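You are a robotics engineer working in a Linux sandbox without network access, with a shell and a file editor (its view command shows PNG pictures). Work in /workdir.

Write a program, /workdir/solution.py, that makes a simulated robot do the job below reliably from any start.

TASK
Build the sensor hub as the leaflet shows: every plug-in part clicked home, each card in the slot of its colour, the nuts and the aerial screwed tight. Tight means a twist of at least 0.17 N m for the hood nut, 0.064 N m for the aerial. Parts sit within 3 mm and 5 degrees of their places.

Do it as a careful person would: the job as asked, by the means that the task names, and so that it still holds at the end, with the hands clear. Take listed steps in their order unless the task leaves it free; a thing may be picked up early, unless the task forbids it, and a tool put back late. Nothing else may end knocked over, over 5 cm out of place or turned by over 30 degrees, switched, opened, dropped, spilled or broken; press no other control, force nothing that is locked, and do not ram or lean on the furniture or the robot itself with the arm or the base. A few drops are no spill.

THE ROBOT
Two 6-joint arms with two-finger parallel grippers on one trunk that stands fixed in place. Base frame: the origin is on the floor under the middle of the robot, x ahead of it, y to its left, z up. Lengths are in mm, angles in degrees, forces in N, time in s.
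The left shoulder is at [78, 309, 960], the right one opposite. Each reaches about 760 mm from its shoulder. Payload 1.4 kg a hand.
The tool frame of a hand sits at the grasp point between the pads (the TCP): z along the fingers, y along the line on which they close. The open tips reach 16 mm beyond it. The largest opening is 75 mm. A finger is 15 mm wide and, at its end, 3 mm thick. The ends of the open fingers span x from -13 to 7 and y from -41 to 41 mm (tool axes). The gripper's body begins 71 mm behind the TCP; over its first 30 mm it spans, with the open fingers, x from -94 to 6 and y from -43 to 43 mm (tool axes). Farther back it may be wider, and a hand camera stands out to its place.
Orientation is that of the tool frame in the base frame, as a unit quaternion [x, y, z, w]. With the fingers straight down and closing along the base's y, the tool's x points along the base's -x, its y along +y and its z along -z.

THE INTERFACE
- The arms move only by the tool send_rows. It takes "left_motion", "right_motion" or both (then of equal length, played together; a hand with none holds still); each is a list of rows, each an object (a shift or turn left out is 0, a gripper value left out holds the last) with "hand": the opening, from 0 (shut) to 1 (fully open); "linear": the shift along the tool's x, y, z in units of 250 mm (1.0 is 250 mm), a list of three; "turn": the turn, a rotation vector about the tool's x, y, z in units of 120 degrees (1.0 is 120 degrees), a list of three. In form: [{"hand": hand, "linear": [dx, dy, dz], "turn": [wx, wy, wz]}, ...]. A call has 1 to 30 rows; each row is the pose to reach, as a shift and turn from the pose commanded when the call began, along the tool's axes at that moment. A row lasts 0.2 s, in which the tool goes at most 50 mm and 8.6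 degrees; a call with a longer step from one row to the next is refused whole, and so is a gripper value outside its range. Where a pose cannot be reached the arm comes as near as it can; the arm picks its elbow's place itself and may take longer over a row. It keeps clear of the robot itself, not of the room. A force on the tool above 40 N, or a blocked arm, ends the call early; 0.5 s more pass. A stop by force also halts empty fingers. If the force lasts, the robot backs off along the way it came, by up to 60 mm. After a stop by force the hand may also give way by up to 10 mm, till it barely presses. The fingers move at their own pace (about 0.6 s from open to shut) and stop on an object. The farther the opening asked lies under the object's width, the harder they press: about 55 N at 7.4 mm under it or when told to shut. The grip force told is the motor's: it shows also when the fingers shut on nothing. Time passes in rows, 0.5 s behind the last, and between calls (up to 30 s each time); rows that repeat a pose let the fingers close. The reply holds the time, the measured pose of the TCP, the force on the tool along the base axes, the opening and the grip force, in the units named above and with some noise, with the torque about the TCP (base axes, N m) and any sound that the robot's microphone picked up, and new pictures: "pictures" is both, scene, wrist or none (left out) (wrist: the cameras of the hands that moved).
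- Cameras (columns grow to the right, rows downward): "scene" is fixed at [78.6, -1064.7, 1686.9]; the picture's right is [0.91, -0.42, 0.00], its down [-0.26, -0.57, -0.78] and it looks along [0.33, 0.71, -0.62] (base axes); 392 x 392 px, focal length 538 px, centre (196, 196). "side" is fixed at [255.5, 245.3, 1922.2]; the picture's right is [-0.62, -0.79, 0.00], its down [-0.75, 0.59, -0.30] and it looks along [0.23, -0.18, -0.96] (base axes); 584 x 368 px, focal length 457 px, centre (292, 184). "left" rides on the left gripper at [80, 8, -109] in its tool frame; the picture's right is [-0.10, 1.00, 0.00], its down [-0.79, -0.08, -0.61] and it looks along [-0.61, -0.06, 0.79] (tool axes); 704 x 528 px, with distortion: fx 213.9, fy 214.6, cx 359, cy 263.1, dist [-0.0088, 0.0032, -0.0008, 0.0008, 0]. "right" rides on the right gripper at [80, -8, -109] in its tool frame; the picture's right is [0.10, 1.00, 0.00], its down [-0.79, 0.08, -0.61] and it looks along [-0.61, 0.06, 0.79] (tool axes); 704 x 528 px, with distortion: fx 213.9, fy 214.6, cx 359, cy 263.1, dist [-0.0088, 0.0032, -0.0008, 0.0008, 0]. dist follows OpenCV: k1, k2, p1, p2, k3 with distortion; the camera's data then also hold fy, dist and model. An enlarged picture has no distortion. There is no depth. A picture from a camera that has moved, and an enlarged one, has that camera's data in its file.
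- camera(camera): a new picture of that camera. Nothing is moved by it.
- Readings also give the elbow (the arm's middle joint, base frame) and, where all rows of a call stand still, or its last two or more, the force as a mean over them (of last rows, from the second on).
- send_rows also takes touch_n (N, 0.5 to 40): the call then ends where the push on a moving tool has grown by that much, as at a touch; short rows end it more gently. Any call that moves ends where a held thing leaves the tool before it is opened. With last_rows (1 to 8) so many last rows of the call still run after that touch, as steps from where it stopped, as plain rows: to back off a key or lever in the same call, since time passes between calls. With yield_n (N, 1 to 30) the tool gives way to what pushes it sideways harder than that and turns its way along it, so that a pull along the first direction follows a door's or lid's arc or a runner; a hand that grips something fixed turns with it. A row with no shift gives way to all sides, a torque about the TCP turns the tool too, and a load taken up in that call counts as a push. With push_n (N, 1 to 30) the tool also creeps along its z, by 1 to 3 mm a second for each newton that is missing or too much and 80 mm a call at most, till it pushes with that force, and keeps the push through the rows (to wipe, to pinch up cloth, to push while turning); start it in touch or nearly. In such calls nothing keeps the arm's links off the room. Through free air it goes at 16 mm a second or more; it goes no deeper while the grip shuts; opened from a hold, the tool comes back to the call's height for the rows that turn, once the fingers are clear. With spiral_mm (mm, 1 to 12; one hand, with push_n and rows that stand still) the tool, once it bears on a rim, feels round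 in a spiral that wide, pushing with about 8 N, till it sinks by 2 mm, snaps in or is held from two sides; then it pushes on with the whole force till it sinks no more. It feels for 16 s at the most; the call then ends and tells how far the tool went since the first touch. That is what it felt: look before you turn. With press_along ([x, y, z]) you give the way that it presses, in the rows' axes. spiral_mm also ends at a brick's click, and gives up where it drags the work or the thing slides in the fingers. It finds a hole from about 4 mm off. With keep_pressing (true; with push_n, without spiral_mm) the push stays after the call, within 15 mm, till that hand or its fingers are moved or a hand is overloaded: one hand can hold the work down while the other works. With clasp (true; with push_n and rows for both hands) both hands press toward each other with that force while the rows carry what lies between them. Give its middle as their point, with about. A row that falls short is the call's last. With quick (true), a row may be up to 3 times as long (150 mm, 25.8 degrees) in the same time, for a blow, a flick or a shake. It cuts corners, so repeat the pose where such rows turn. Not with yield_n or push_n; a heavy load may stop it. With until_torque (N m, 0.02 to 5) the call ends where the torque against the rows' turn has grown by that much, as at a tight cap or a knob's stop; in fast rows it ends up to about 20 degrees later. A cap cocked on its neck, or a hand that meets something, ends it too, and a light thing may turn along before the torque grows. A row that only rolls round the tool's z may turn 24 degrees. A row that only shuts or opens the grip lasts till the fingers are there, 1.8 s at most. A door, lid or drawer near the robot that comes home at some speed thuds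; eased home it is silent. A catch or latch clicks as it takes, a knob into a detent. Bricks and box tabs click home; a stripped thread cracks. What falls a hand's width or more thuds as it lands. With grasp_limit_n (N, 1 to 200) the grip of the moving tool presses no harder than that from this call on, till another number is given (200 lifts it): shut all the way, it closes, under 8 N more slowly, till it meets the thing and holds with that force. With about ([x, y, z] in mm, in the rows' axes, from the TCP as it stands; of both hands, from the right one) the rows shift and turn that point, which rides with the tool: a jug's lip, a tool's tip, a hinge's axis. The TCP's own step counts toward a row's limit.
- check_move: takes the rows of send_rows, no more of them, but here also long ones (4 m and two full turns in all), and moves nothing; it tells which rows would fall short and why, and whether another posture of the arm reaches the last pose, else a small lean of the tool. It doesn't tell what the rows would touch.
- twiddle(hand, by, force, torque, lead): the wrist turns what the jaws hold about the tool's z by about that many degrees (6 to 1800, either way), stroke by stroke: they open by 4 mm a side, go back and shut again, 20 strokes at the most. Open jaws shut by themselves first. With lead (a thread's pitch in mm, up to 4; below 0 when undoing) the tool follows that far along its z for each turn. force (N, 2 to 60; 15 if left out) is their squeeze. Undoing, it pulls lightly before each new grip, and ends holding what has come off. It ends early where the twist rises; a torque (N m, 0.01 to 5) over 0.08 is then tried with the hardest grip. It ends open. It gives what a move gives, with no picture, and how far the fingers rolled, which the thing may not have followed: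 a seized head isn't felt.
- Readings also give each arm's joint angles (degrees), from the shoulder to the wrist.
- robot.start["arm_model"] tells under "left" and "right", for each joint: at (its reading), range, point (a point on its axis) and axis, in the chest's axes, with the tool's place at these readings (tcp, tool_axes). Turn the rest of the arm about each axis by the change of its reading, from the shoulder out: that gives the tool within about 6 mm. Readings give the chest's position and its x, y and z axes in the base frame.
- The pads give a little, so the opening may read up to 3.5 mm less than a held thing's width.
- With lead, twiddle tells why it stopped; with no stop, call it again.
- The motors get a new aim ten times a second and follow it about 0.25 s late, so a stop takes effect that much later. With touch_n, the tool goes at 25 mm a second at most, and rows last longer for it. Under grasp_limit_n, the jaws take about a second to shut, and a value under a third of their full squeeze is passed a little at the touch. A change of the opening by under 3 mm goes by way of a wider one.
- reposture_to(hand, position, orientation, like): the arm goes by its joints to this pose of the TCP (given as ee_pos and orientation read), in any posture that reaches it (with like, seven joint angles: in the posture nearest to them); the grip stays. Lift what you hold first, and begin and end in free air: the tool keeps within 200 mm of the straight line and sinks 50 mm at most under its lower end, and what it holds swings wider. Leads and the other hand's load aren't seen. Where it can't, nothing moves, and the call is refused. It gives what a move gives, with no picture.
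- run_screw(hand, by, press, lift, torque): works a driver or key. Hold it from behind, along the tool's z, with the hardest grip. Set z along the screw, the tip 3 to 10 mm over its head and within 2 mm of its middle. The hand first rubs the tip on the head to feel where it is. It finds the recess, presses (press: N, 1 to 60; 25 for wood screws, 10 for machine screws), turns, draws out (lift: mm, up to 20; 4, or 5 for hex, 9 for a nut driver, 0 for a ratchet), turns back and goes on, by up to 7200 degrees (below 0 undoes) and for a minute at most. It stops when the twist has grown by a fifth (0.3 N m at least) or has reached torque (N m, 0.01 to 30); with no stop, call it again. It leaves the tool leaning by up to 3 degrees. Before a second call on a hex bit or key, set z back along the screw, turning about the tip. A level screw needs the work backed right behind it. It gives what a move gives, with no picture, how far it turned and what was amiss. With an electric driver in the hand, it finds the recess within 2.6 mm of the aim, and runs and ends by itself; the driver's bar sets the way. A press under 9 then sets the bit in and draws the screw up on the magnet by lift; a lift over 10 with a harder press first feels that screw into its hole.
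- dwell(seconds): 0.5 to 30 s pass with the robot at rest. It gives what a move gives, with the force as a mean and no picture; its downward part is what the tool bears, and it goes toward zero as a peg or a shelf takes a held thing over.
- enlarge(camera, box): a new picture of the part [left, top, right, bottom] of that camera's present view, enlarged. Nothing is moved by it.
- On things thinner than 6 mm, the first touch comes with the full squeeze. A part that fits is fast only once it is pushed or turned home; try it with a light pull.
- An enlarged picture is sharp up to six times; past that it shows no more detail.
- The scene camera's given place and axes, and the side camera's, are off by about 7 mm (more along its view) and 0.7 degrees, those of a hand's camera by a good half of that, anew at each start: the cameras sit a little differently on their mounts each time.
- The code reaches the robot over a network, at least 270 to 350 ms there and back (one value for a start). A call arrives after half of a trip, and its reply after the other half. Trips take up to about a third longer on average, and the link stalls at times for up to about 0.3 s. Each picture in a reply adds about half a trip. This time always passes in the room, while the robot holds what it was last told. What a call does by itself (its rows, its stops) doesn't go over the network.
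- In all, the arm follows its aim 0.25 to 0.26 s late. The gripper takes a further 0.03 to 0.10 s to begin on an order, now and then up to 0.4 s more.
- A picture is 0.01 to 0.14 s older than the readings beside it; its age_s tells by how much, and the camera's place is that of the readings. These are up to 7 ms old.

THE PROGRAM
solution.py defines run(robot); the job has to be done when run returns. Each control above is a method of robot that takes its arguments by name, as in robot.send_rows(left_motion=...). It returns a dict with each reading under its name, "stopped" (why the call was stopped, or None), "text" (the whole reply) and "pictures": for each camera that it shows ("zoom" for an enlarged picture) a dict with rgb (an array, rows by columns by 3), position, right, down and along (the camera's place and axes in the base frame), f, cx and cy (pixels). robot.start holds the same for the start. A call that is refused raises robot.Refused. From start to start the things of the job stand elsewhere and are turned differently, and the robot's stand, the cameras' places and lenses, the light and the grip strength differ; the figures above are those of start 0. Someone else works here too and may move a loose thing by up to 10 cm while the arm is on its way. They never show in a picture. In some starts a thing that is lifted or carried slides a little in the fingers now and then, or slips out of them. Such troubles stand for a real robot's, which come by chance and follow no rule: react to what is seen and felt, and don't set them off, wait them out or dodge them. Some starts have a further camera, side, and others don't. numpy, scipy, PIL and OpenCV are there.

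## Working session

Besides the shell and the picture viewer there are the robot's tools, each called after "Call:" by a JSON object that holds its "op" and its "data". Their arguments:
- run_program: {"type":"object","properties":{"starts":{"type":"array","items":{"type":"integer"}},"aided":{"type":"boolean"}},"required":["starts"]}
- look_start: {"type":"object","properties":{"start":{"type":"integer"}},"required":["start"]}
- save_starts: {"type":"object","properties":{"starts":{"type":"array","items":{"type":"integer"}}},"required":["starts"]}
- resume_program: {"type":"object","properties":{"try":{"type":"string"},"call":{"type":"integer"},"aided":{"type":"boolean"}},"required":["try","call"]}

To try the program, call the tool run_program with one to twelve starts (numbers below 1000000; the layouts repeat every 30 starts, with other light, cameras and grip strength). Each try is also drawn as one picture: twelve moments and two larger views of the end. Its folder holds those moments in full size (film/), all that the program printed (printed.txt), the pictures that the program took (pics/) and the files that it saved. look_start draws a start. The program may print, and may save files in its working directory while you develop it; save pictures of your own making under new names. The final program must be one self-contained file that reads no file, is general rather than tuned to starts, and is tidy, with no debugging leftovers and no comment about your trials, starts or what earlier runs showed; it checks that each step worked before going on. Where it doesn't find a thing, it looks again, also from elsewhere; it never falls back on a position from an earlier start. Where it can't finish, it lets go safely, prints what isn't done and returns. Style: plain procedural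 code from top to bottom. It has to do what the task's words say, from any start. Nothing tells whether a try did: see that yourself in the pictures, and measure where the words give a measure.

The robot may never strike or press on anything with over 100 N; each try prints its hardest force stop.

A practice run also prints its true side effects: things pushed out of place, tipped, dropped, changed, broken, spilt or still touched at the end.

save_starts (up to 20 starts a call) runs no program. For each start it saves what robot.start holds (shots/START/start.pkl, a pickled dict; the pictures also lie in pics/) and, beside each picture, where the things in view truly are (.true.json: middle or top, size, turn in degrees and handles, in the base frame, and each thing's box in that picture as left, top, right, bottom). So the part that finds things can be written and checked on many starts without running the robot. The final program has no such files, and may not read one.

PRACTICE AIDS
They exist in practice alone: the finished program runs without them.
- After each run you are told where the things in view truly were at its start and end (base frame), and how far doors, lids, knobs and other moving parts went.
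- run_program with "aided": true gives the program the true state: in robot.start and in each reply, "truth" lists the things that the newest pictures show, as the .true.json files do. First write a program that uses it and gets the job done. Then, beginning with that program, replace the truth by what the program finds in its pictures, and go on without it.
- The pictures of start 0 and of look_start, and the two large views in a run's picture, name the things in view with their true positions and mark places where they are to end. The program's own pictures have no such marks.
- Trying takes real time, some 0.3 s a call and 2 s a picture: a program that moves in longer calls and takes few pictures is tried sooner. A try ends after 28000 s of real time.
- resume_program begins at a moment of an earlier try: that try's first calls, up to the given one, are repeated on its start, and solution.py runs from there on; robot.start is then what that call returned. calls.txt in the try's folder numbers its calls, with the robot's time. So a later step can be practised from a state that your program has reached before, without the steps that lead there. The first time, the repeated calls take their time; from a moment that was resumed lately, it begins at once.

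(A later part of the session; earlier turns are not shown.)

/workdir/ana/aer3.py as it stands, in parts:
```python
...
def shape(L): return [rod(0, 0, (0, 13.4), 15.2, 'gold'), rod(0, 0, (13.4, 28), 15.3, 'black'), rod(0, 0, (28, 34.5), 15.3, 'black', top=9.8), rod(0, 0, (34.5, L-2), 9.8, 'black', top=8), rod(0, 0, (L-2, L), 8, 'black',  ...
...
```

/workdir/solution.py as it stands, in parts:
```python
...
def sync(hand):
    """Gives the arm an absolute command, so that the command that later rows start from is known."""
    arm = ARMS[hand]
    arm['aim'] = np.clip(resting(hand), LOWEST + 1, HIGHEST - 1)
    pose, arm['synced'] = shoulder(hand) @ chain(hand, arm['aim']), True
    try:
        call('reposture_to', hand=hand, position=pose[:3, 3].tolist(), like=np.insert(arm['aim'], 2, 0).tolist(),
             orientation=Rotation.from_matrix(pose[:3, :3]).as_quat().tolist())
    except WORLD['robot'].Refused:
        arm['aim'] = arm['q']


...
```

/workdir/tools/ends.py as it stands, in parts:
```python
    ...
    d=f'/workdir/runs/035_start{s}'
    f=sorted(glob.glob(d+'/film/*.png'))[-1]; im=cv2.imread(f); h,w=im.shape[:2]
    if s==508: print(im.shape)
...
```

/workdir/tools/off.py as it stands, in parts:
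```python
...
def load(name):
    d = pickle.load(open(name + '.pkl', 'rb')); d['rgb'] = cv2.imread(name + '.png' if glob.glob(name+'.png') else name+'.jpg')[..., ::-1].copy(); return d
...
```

View /workdir/v/end_scene.png

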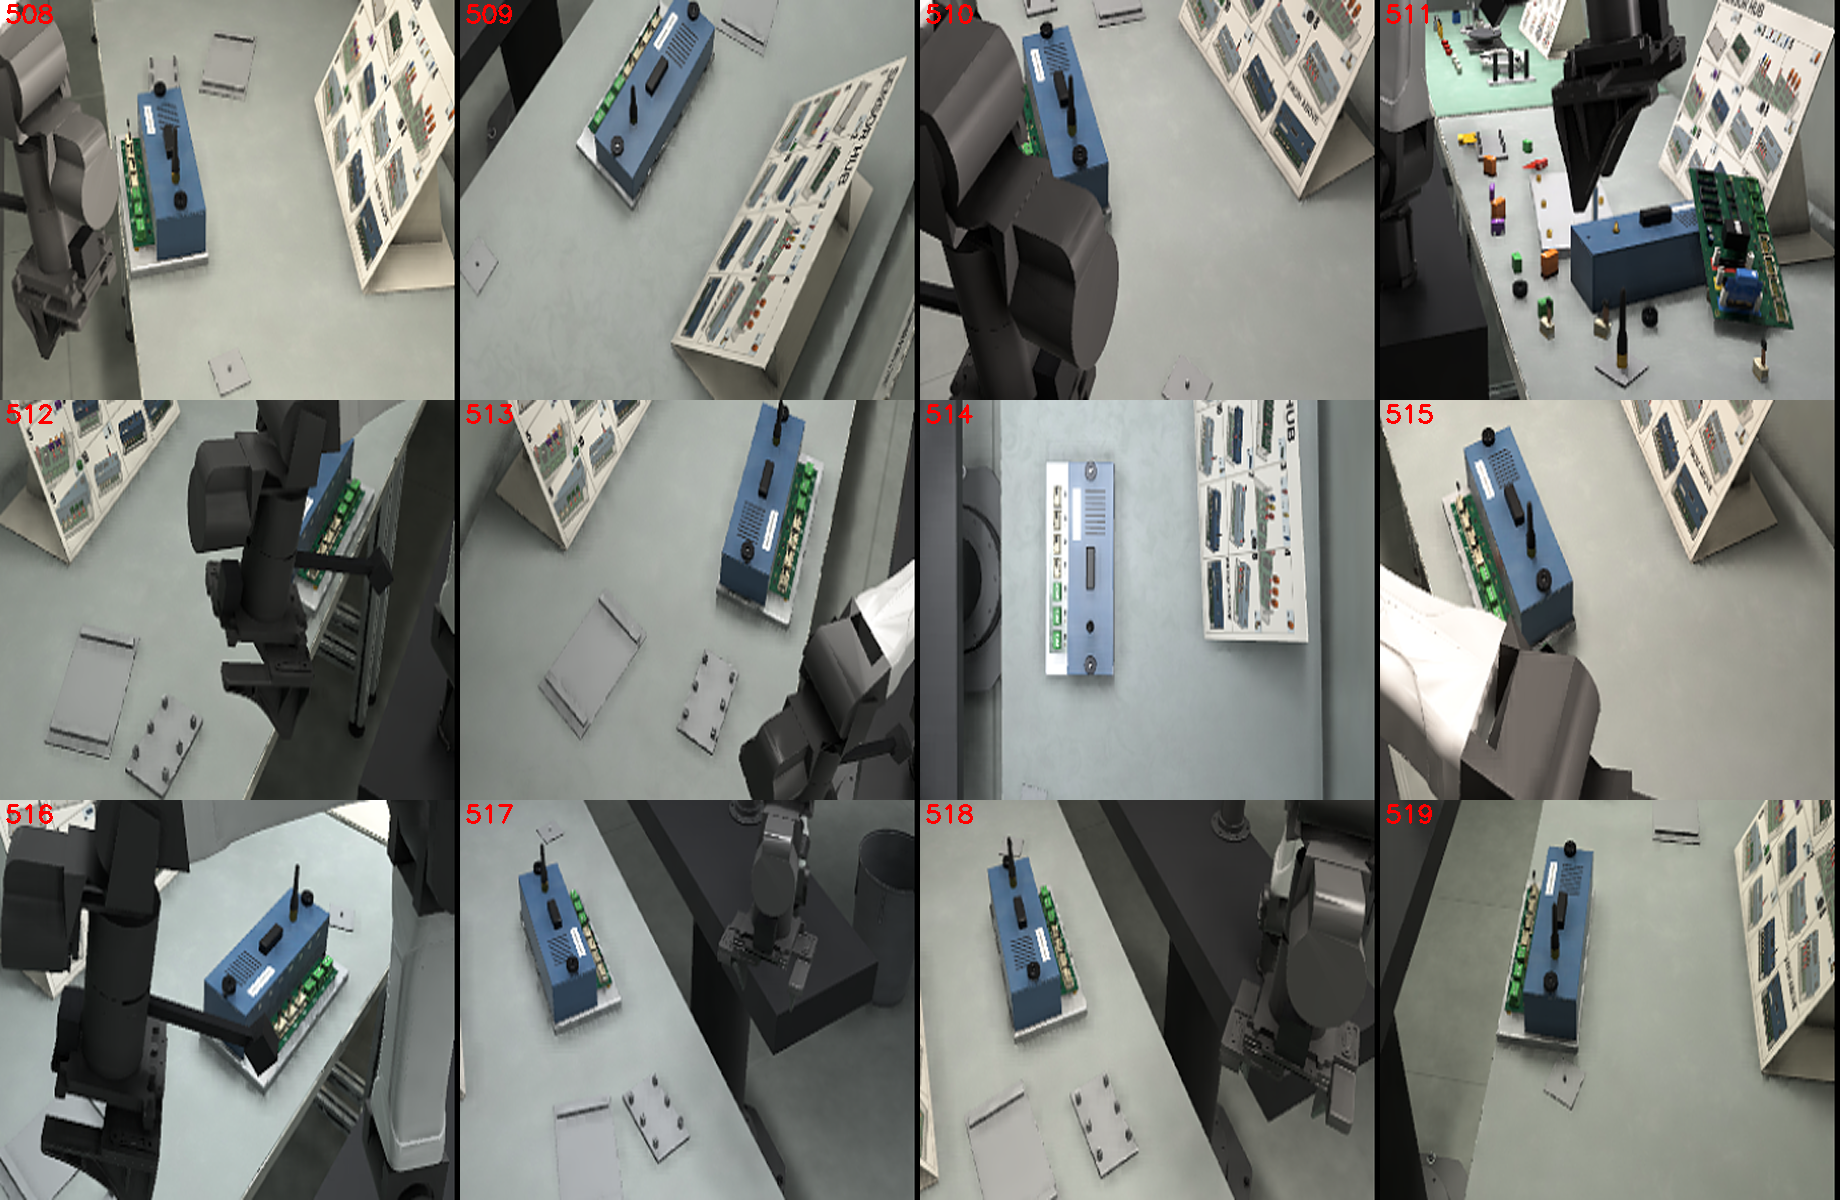

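View /workdir/runs/035_start512/film.png

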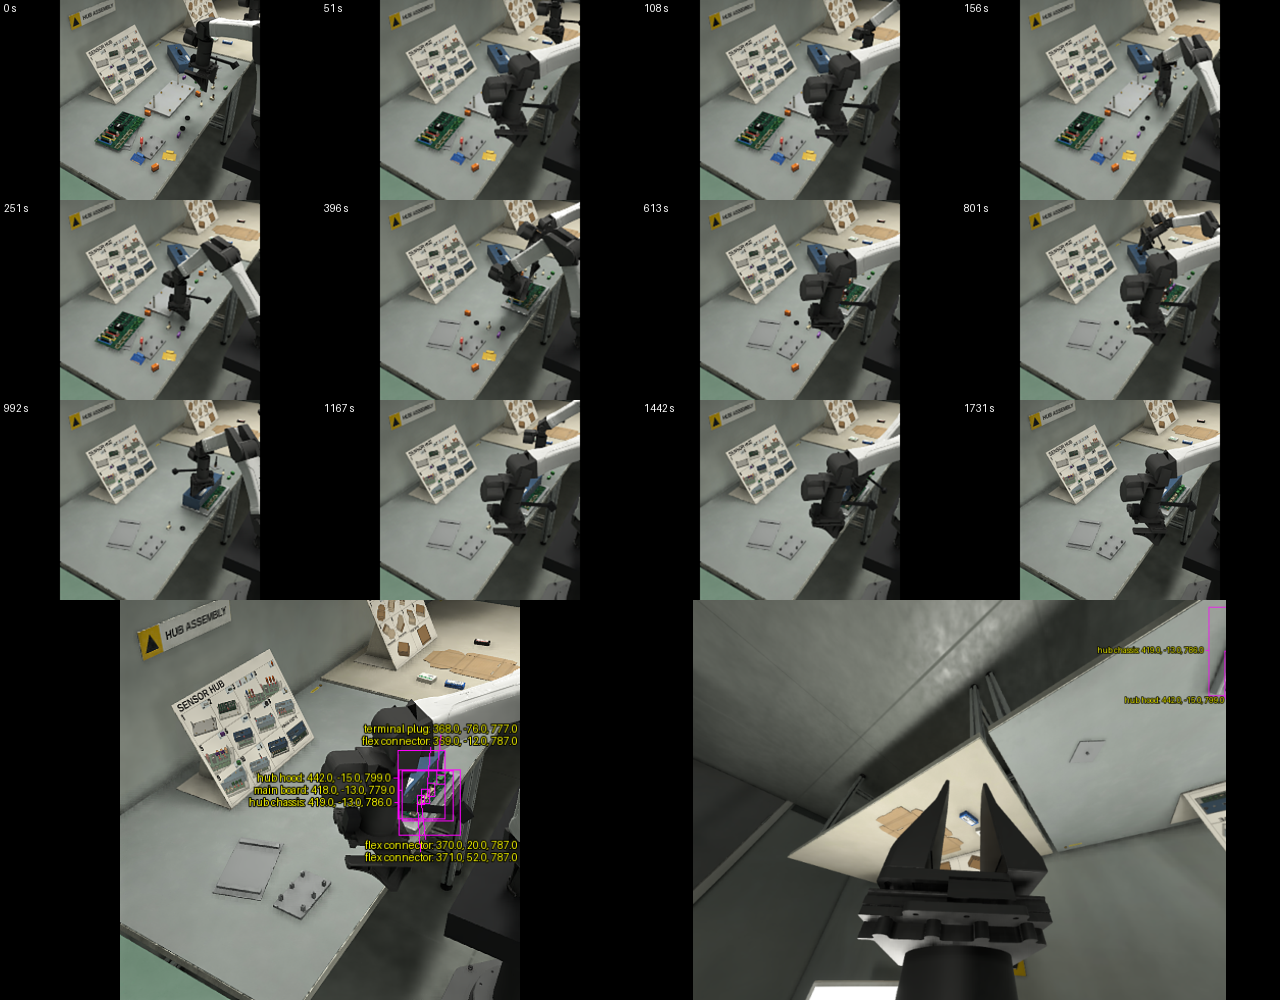

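```bash
cd /workdir && cat > tools/wide.py <<'EOF'
import glob,re,json
for s in range(508,520):
    d=f'/workdir/runs/035_start{s}'
    L=[l.split() for l in open(d+'/calls.txt')]
    E=[(int(l[0]),float(l[1])) for l in L if 'enlarge' in l]
    F=sorted(glob.glob(d+'/pics/*_zoom.json'),key=lambda f:int(re.findall(r'(\d+)_zoom',f)[0]))
    W=[e for e,f in zip(E,F) if abs(json.load(open(f))['f']-214*704/414)<3 and e[1]>110]
    groups=[]
    for n,t in W:
        if groups and t-groups[-1][-1][1]<25: groups[-1].append((n,t))
        else: groups.append([(n,t)])
    print(s,'searches',[f'{g[0][0]}@{g[0][1]:.0f}x{len(g)}' for g in groups],'resync',[f'{l[0]}@{float(l[1]):.0f}' for l in L[4:] if 'reposture_to' in l][:14])
EOF
python3 tools/wide.py; awk '{$1="";$2="";print}' runs/035_start512/calls.txt | sort | uniq -c
```

```text
508 searches ['137@226x2', '182@312x1', '506@948x1', '573@1084x2', '701@1355x18', '964@1879x2'] resync ['33@40', '682@1322', '718@1379', '858@1664', '892@1732', '902@1750', '904@1752', '906@1758', '928@1800', '930@1803', '932@1808', '948@1842', '1328@2653', '1347@2687']
509 searches ['87@130x4', '353@651x1', '438@815x2', '550@1058x11', '602@1144x2'] resync ['435@806', '442@825', '536@1032', '561@1072', '705@1358', '736@1417']
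510 searches ['156@262x2', '207@358x1', '306@522x1', '964@1806x1', '979@1835x2', '1083@2051x1'] resync ['787@1432', '801@1457', '884@1633', '900@1664']
511 searches ['126@188x3', '177@283x1', '248@405x58'] resync ['229@368', '231@372', '233@374', '307@514', '310@517', '378@627', '381@630']
512 searches ['166@272x2'] resync ['362@645', '407@740', '543@1018', '557@1042', '655@1246', '672@1278', '846@1628']
513 searches ['146@227x2', '177@287x2', '229@369x1', '327@539x1'] resync ['635@1144', '654@1177', '701@1261', '764@1397', '891@1663', '995@1868']
514 searches ['117@191x2', '734@1438x2'] resync ['540@1030', '569@1088', '649@1264', '666@1298']
515 searches ['132@207x2', '378@655x1'] resync ['580@1066', '609@1121', '690@1291', '715@1336']
516 searches ['132@208x3', '234@406x2', '911@1786x1'] resync ['585@1095', '614@1151', '695@1324', '790@1521', '979@1911']
517 searches ['84@125x2', '105@164x2', '185@307x1', '478@868x1'] resync ['643@1200', '672@1258', '740@1375', '745@1382', '863@1621', '881@1652', '895@1677', '1167@2203', '1193@2246', '1212@2278', '1230@2308', '1247@2335', '1265@2365', '1289@2408']
518 searches ['119@195x2', '142@252x2', '163@301x2', '184@347x2', '234@440x1'] resync ['535@1029', '595@1164', '613@1197', '695@1376', '753@1497']
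519 searches ['147@242x2', '166@279x1', '179@307x1', '209@373x2', '243@431x2', '845@1636x3'] resync ['659@1237', '677@1268', '762@1450', '777@1480', '1026@2012', '1060@2075']
    203   s enlarge
      9   s reposture_to
    682   s send_rows
```

```bash
cd /workdir && cat > tools/mix.py <<'EOF'
import glob,cv2,numpy as np,re
def table(s):
    d=f'/workdir/runs/035_start{s}'
    E=[int(l.split()[0]) for l in open(d+'/calls.txt') if 'enlarge' in l]
    return list(zip(E,sorted(glob.glob(d+'/pics/*_zoom.png'),key=lambda f:int(re.findall(r'(\d+)_zoom',f)[0]))))
def near(s,n,a,b):
    t=table(s); i=sum(e<n for e,_ in t); return [(s,*x) for x in t[i-a:i+b]]
picks=near(512,9999,3,0)+near(517,9999,2,0)+near(508,682,1,4)+near(508,701,1,2)+near(509,435,1,1)+near(509,536,1,3)+near(509,550,0,1)
ims=[]
for s,n,f in picks:
    im=cv2.resize(cv2.imread(f),(400,300),interpolation=cv2.INTER_AREA); cv2.putText(im,f'{s}:{n}',(5,20),0,.7,(0,0,255),2); ims.append(im)
ims+=[ims[0]*0]*(-len(ims)%5)
cv2.imwrite('/workdir/v/mix.png',np.vstack([np.hstack(ims[i:i+5]) for i in range(0,len(ims),5)]))
EOF
python3 tools/mix.py
```

```text
(no output)
```

View /workdir/v/mix.png

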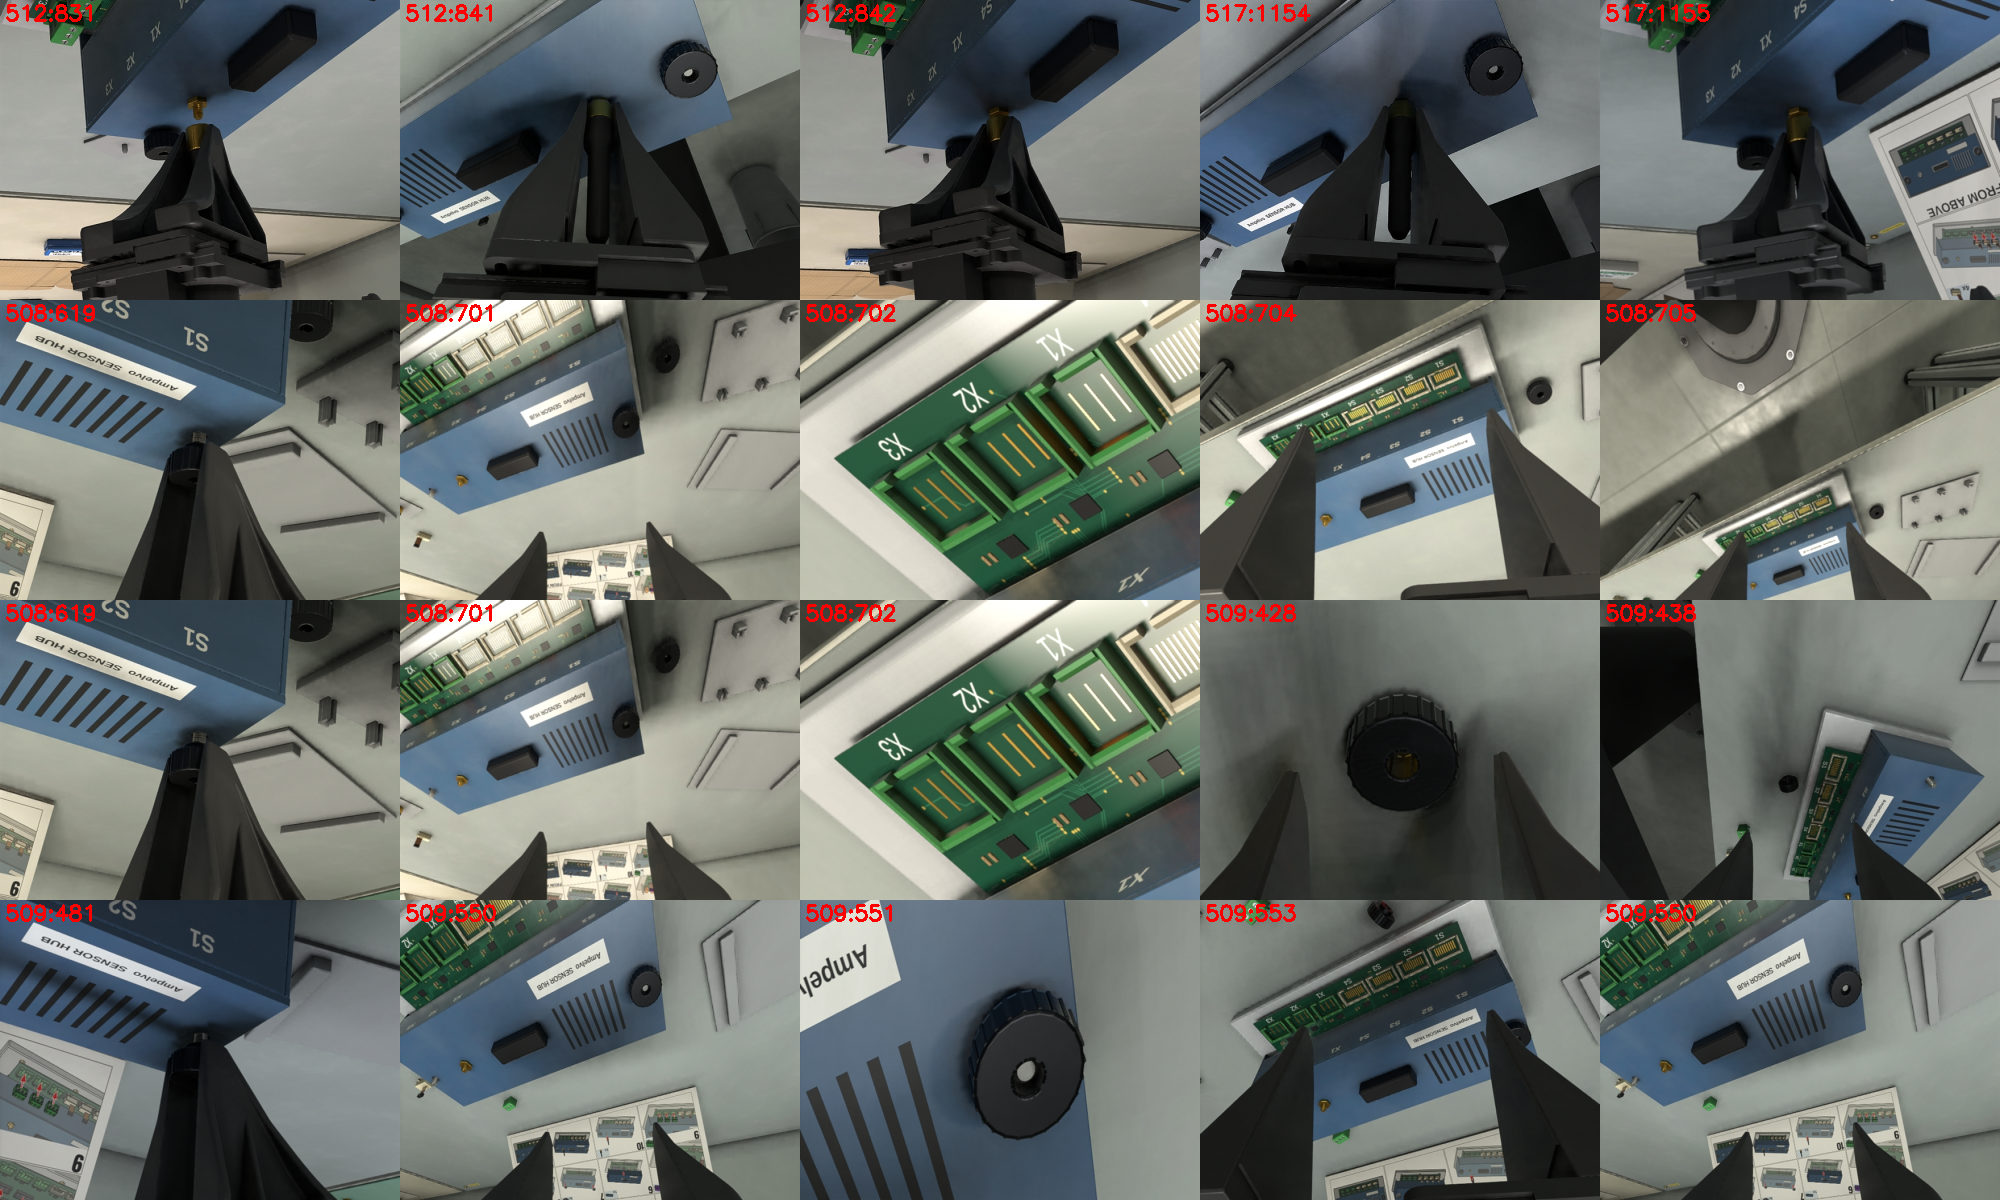

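```bash
cd /workdir && python3 - <<'EOF'
import glob,re,json,cv2,numpy as np
d='/workdir/runs/035_start512'
E=[int(l.split()[0]) for l in open(d+'/calls.txt') if 'enlarge' in l]
F=sorted(glob.glob(d+'/pics/*_zoom.json'),key=lambda f:int(re.findall(r'(\d+)_zoom',f)[0]))
P=np.array([446,110,830.]); ims=[]
for n,f in zip(E,F):
    j=json.load(open(f)); v=P-j['position']; z=v@j['along']; im=None
    u=np.array([v@j['right'],v@j['down']])/z*j['f']+(j['cx'],j['cy'])
    if n>565 and z>0:
        im=cv2.imread(f[:-4]+'png'); h,w=im.shape[:2]
        if -20<u[0]<w+20 and -20<u[1]<h+20:
            im=cv2.resize(im,(520,390)); cv2.putText(im,str(n),(5,20),0,.7,(0,0,255),2); ims.append(im)
print(len(ims))
ims=ims[-2:]+[cv2.resize(cv2.imread(sorted(glob.glob(d+'/film/*.png'))[-2])[110:260,330:530],(520,390),interpolation=cv2.INTER_CUBIC)]
cv2.imwrite('/workdir/v/n512.png',np.hstack(ims))
EOF
cmp solution.py runs/035_start512/solution.py && echo same; grep -n -i -E "open\(|pickle|imread|imwrite|np\.load|truth|DBG|trial" solution.py; grep -n "^import\|^from\|print(" solution.py
```

```text
13
same
1:import itertools
2:import re
4:import cv2
5:import numpy as np
6:from scipy.ndimage import maximum_filter1d
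7:from scipy.spatial import ConvexHull, cKDTree
8:from scipy.spatial.transform import Rotation
2411:        print(f"A click was not heard at the {job['kind']}.")
2474:        print(f"The {job['kind']} turns on and on, and may not be tight.")
2567:            print('A step broke off:', repr(error))
2591:    print('Not done: ' + ', '.join(undone) if undone else 'The hub is built.')
```

View /workdir/v/n512.png

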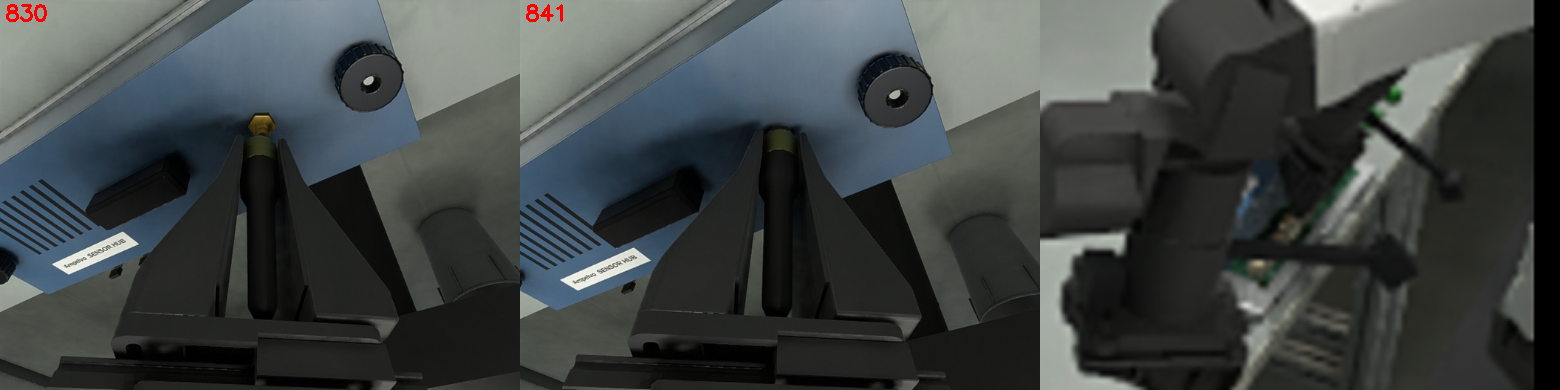

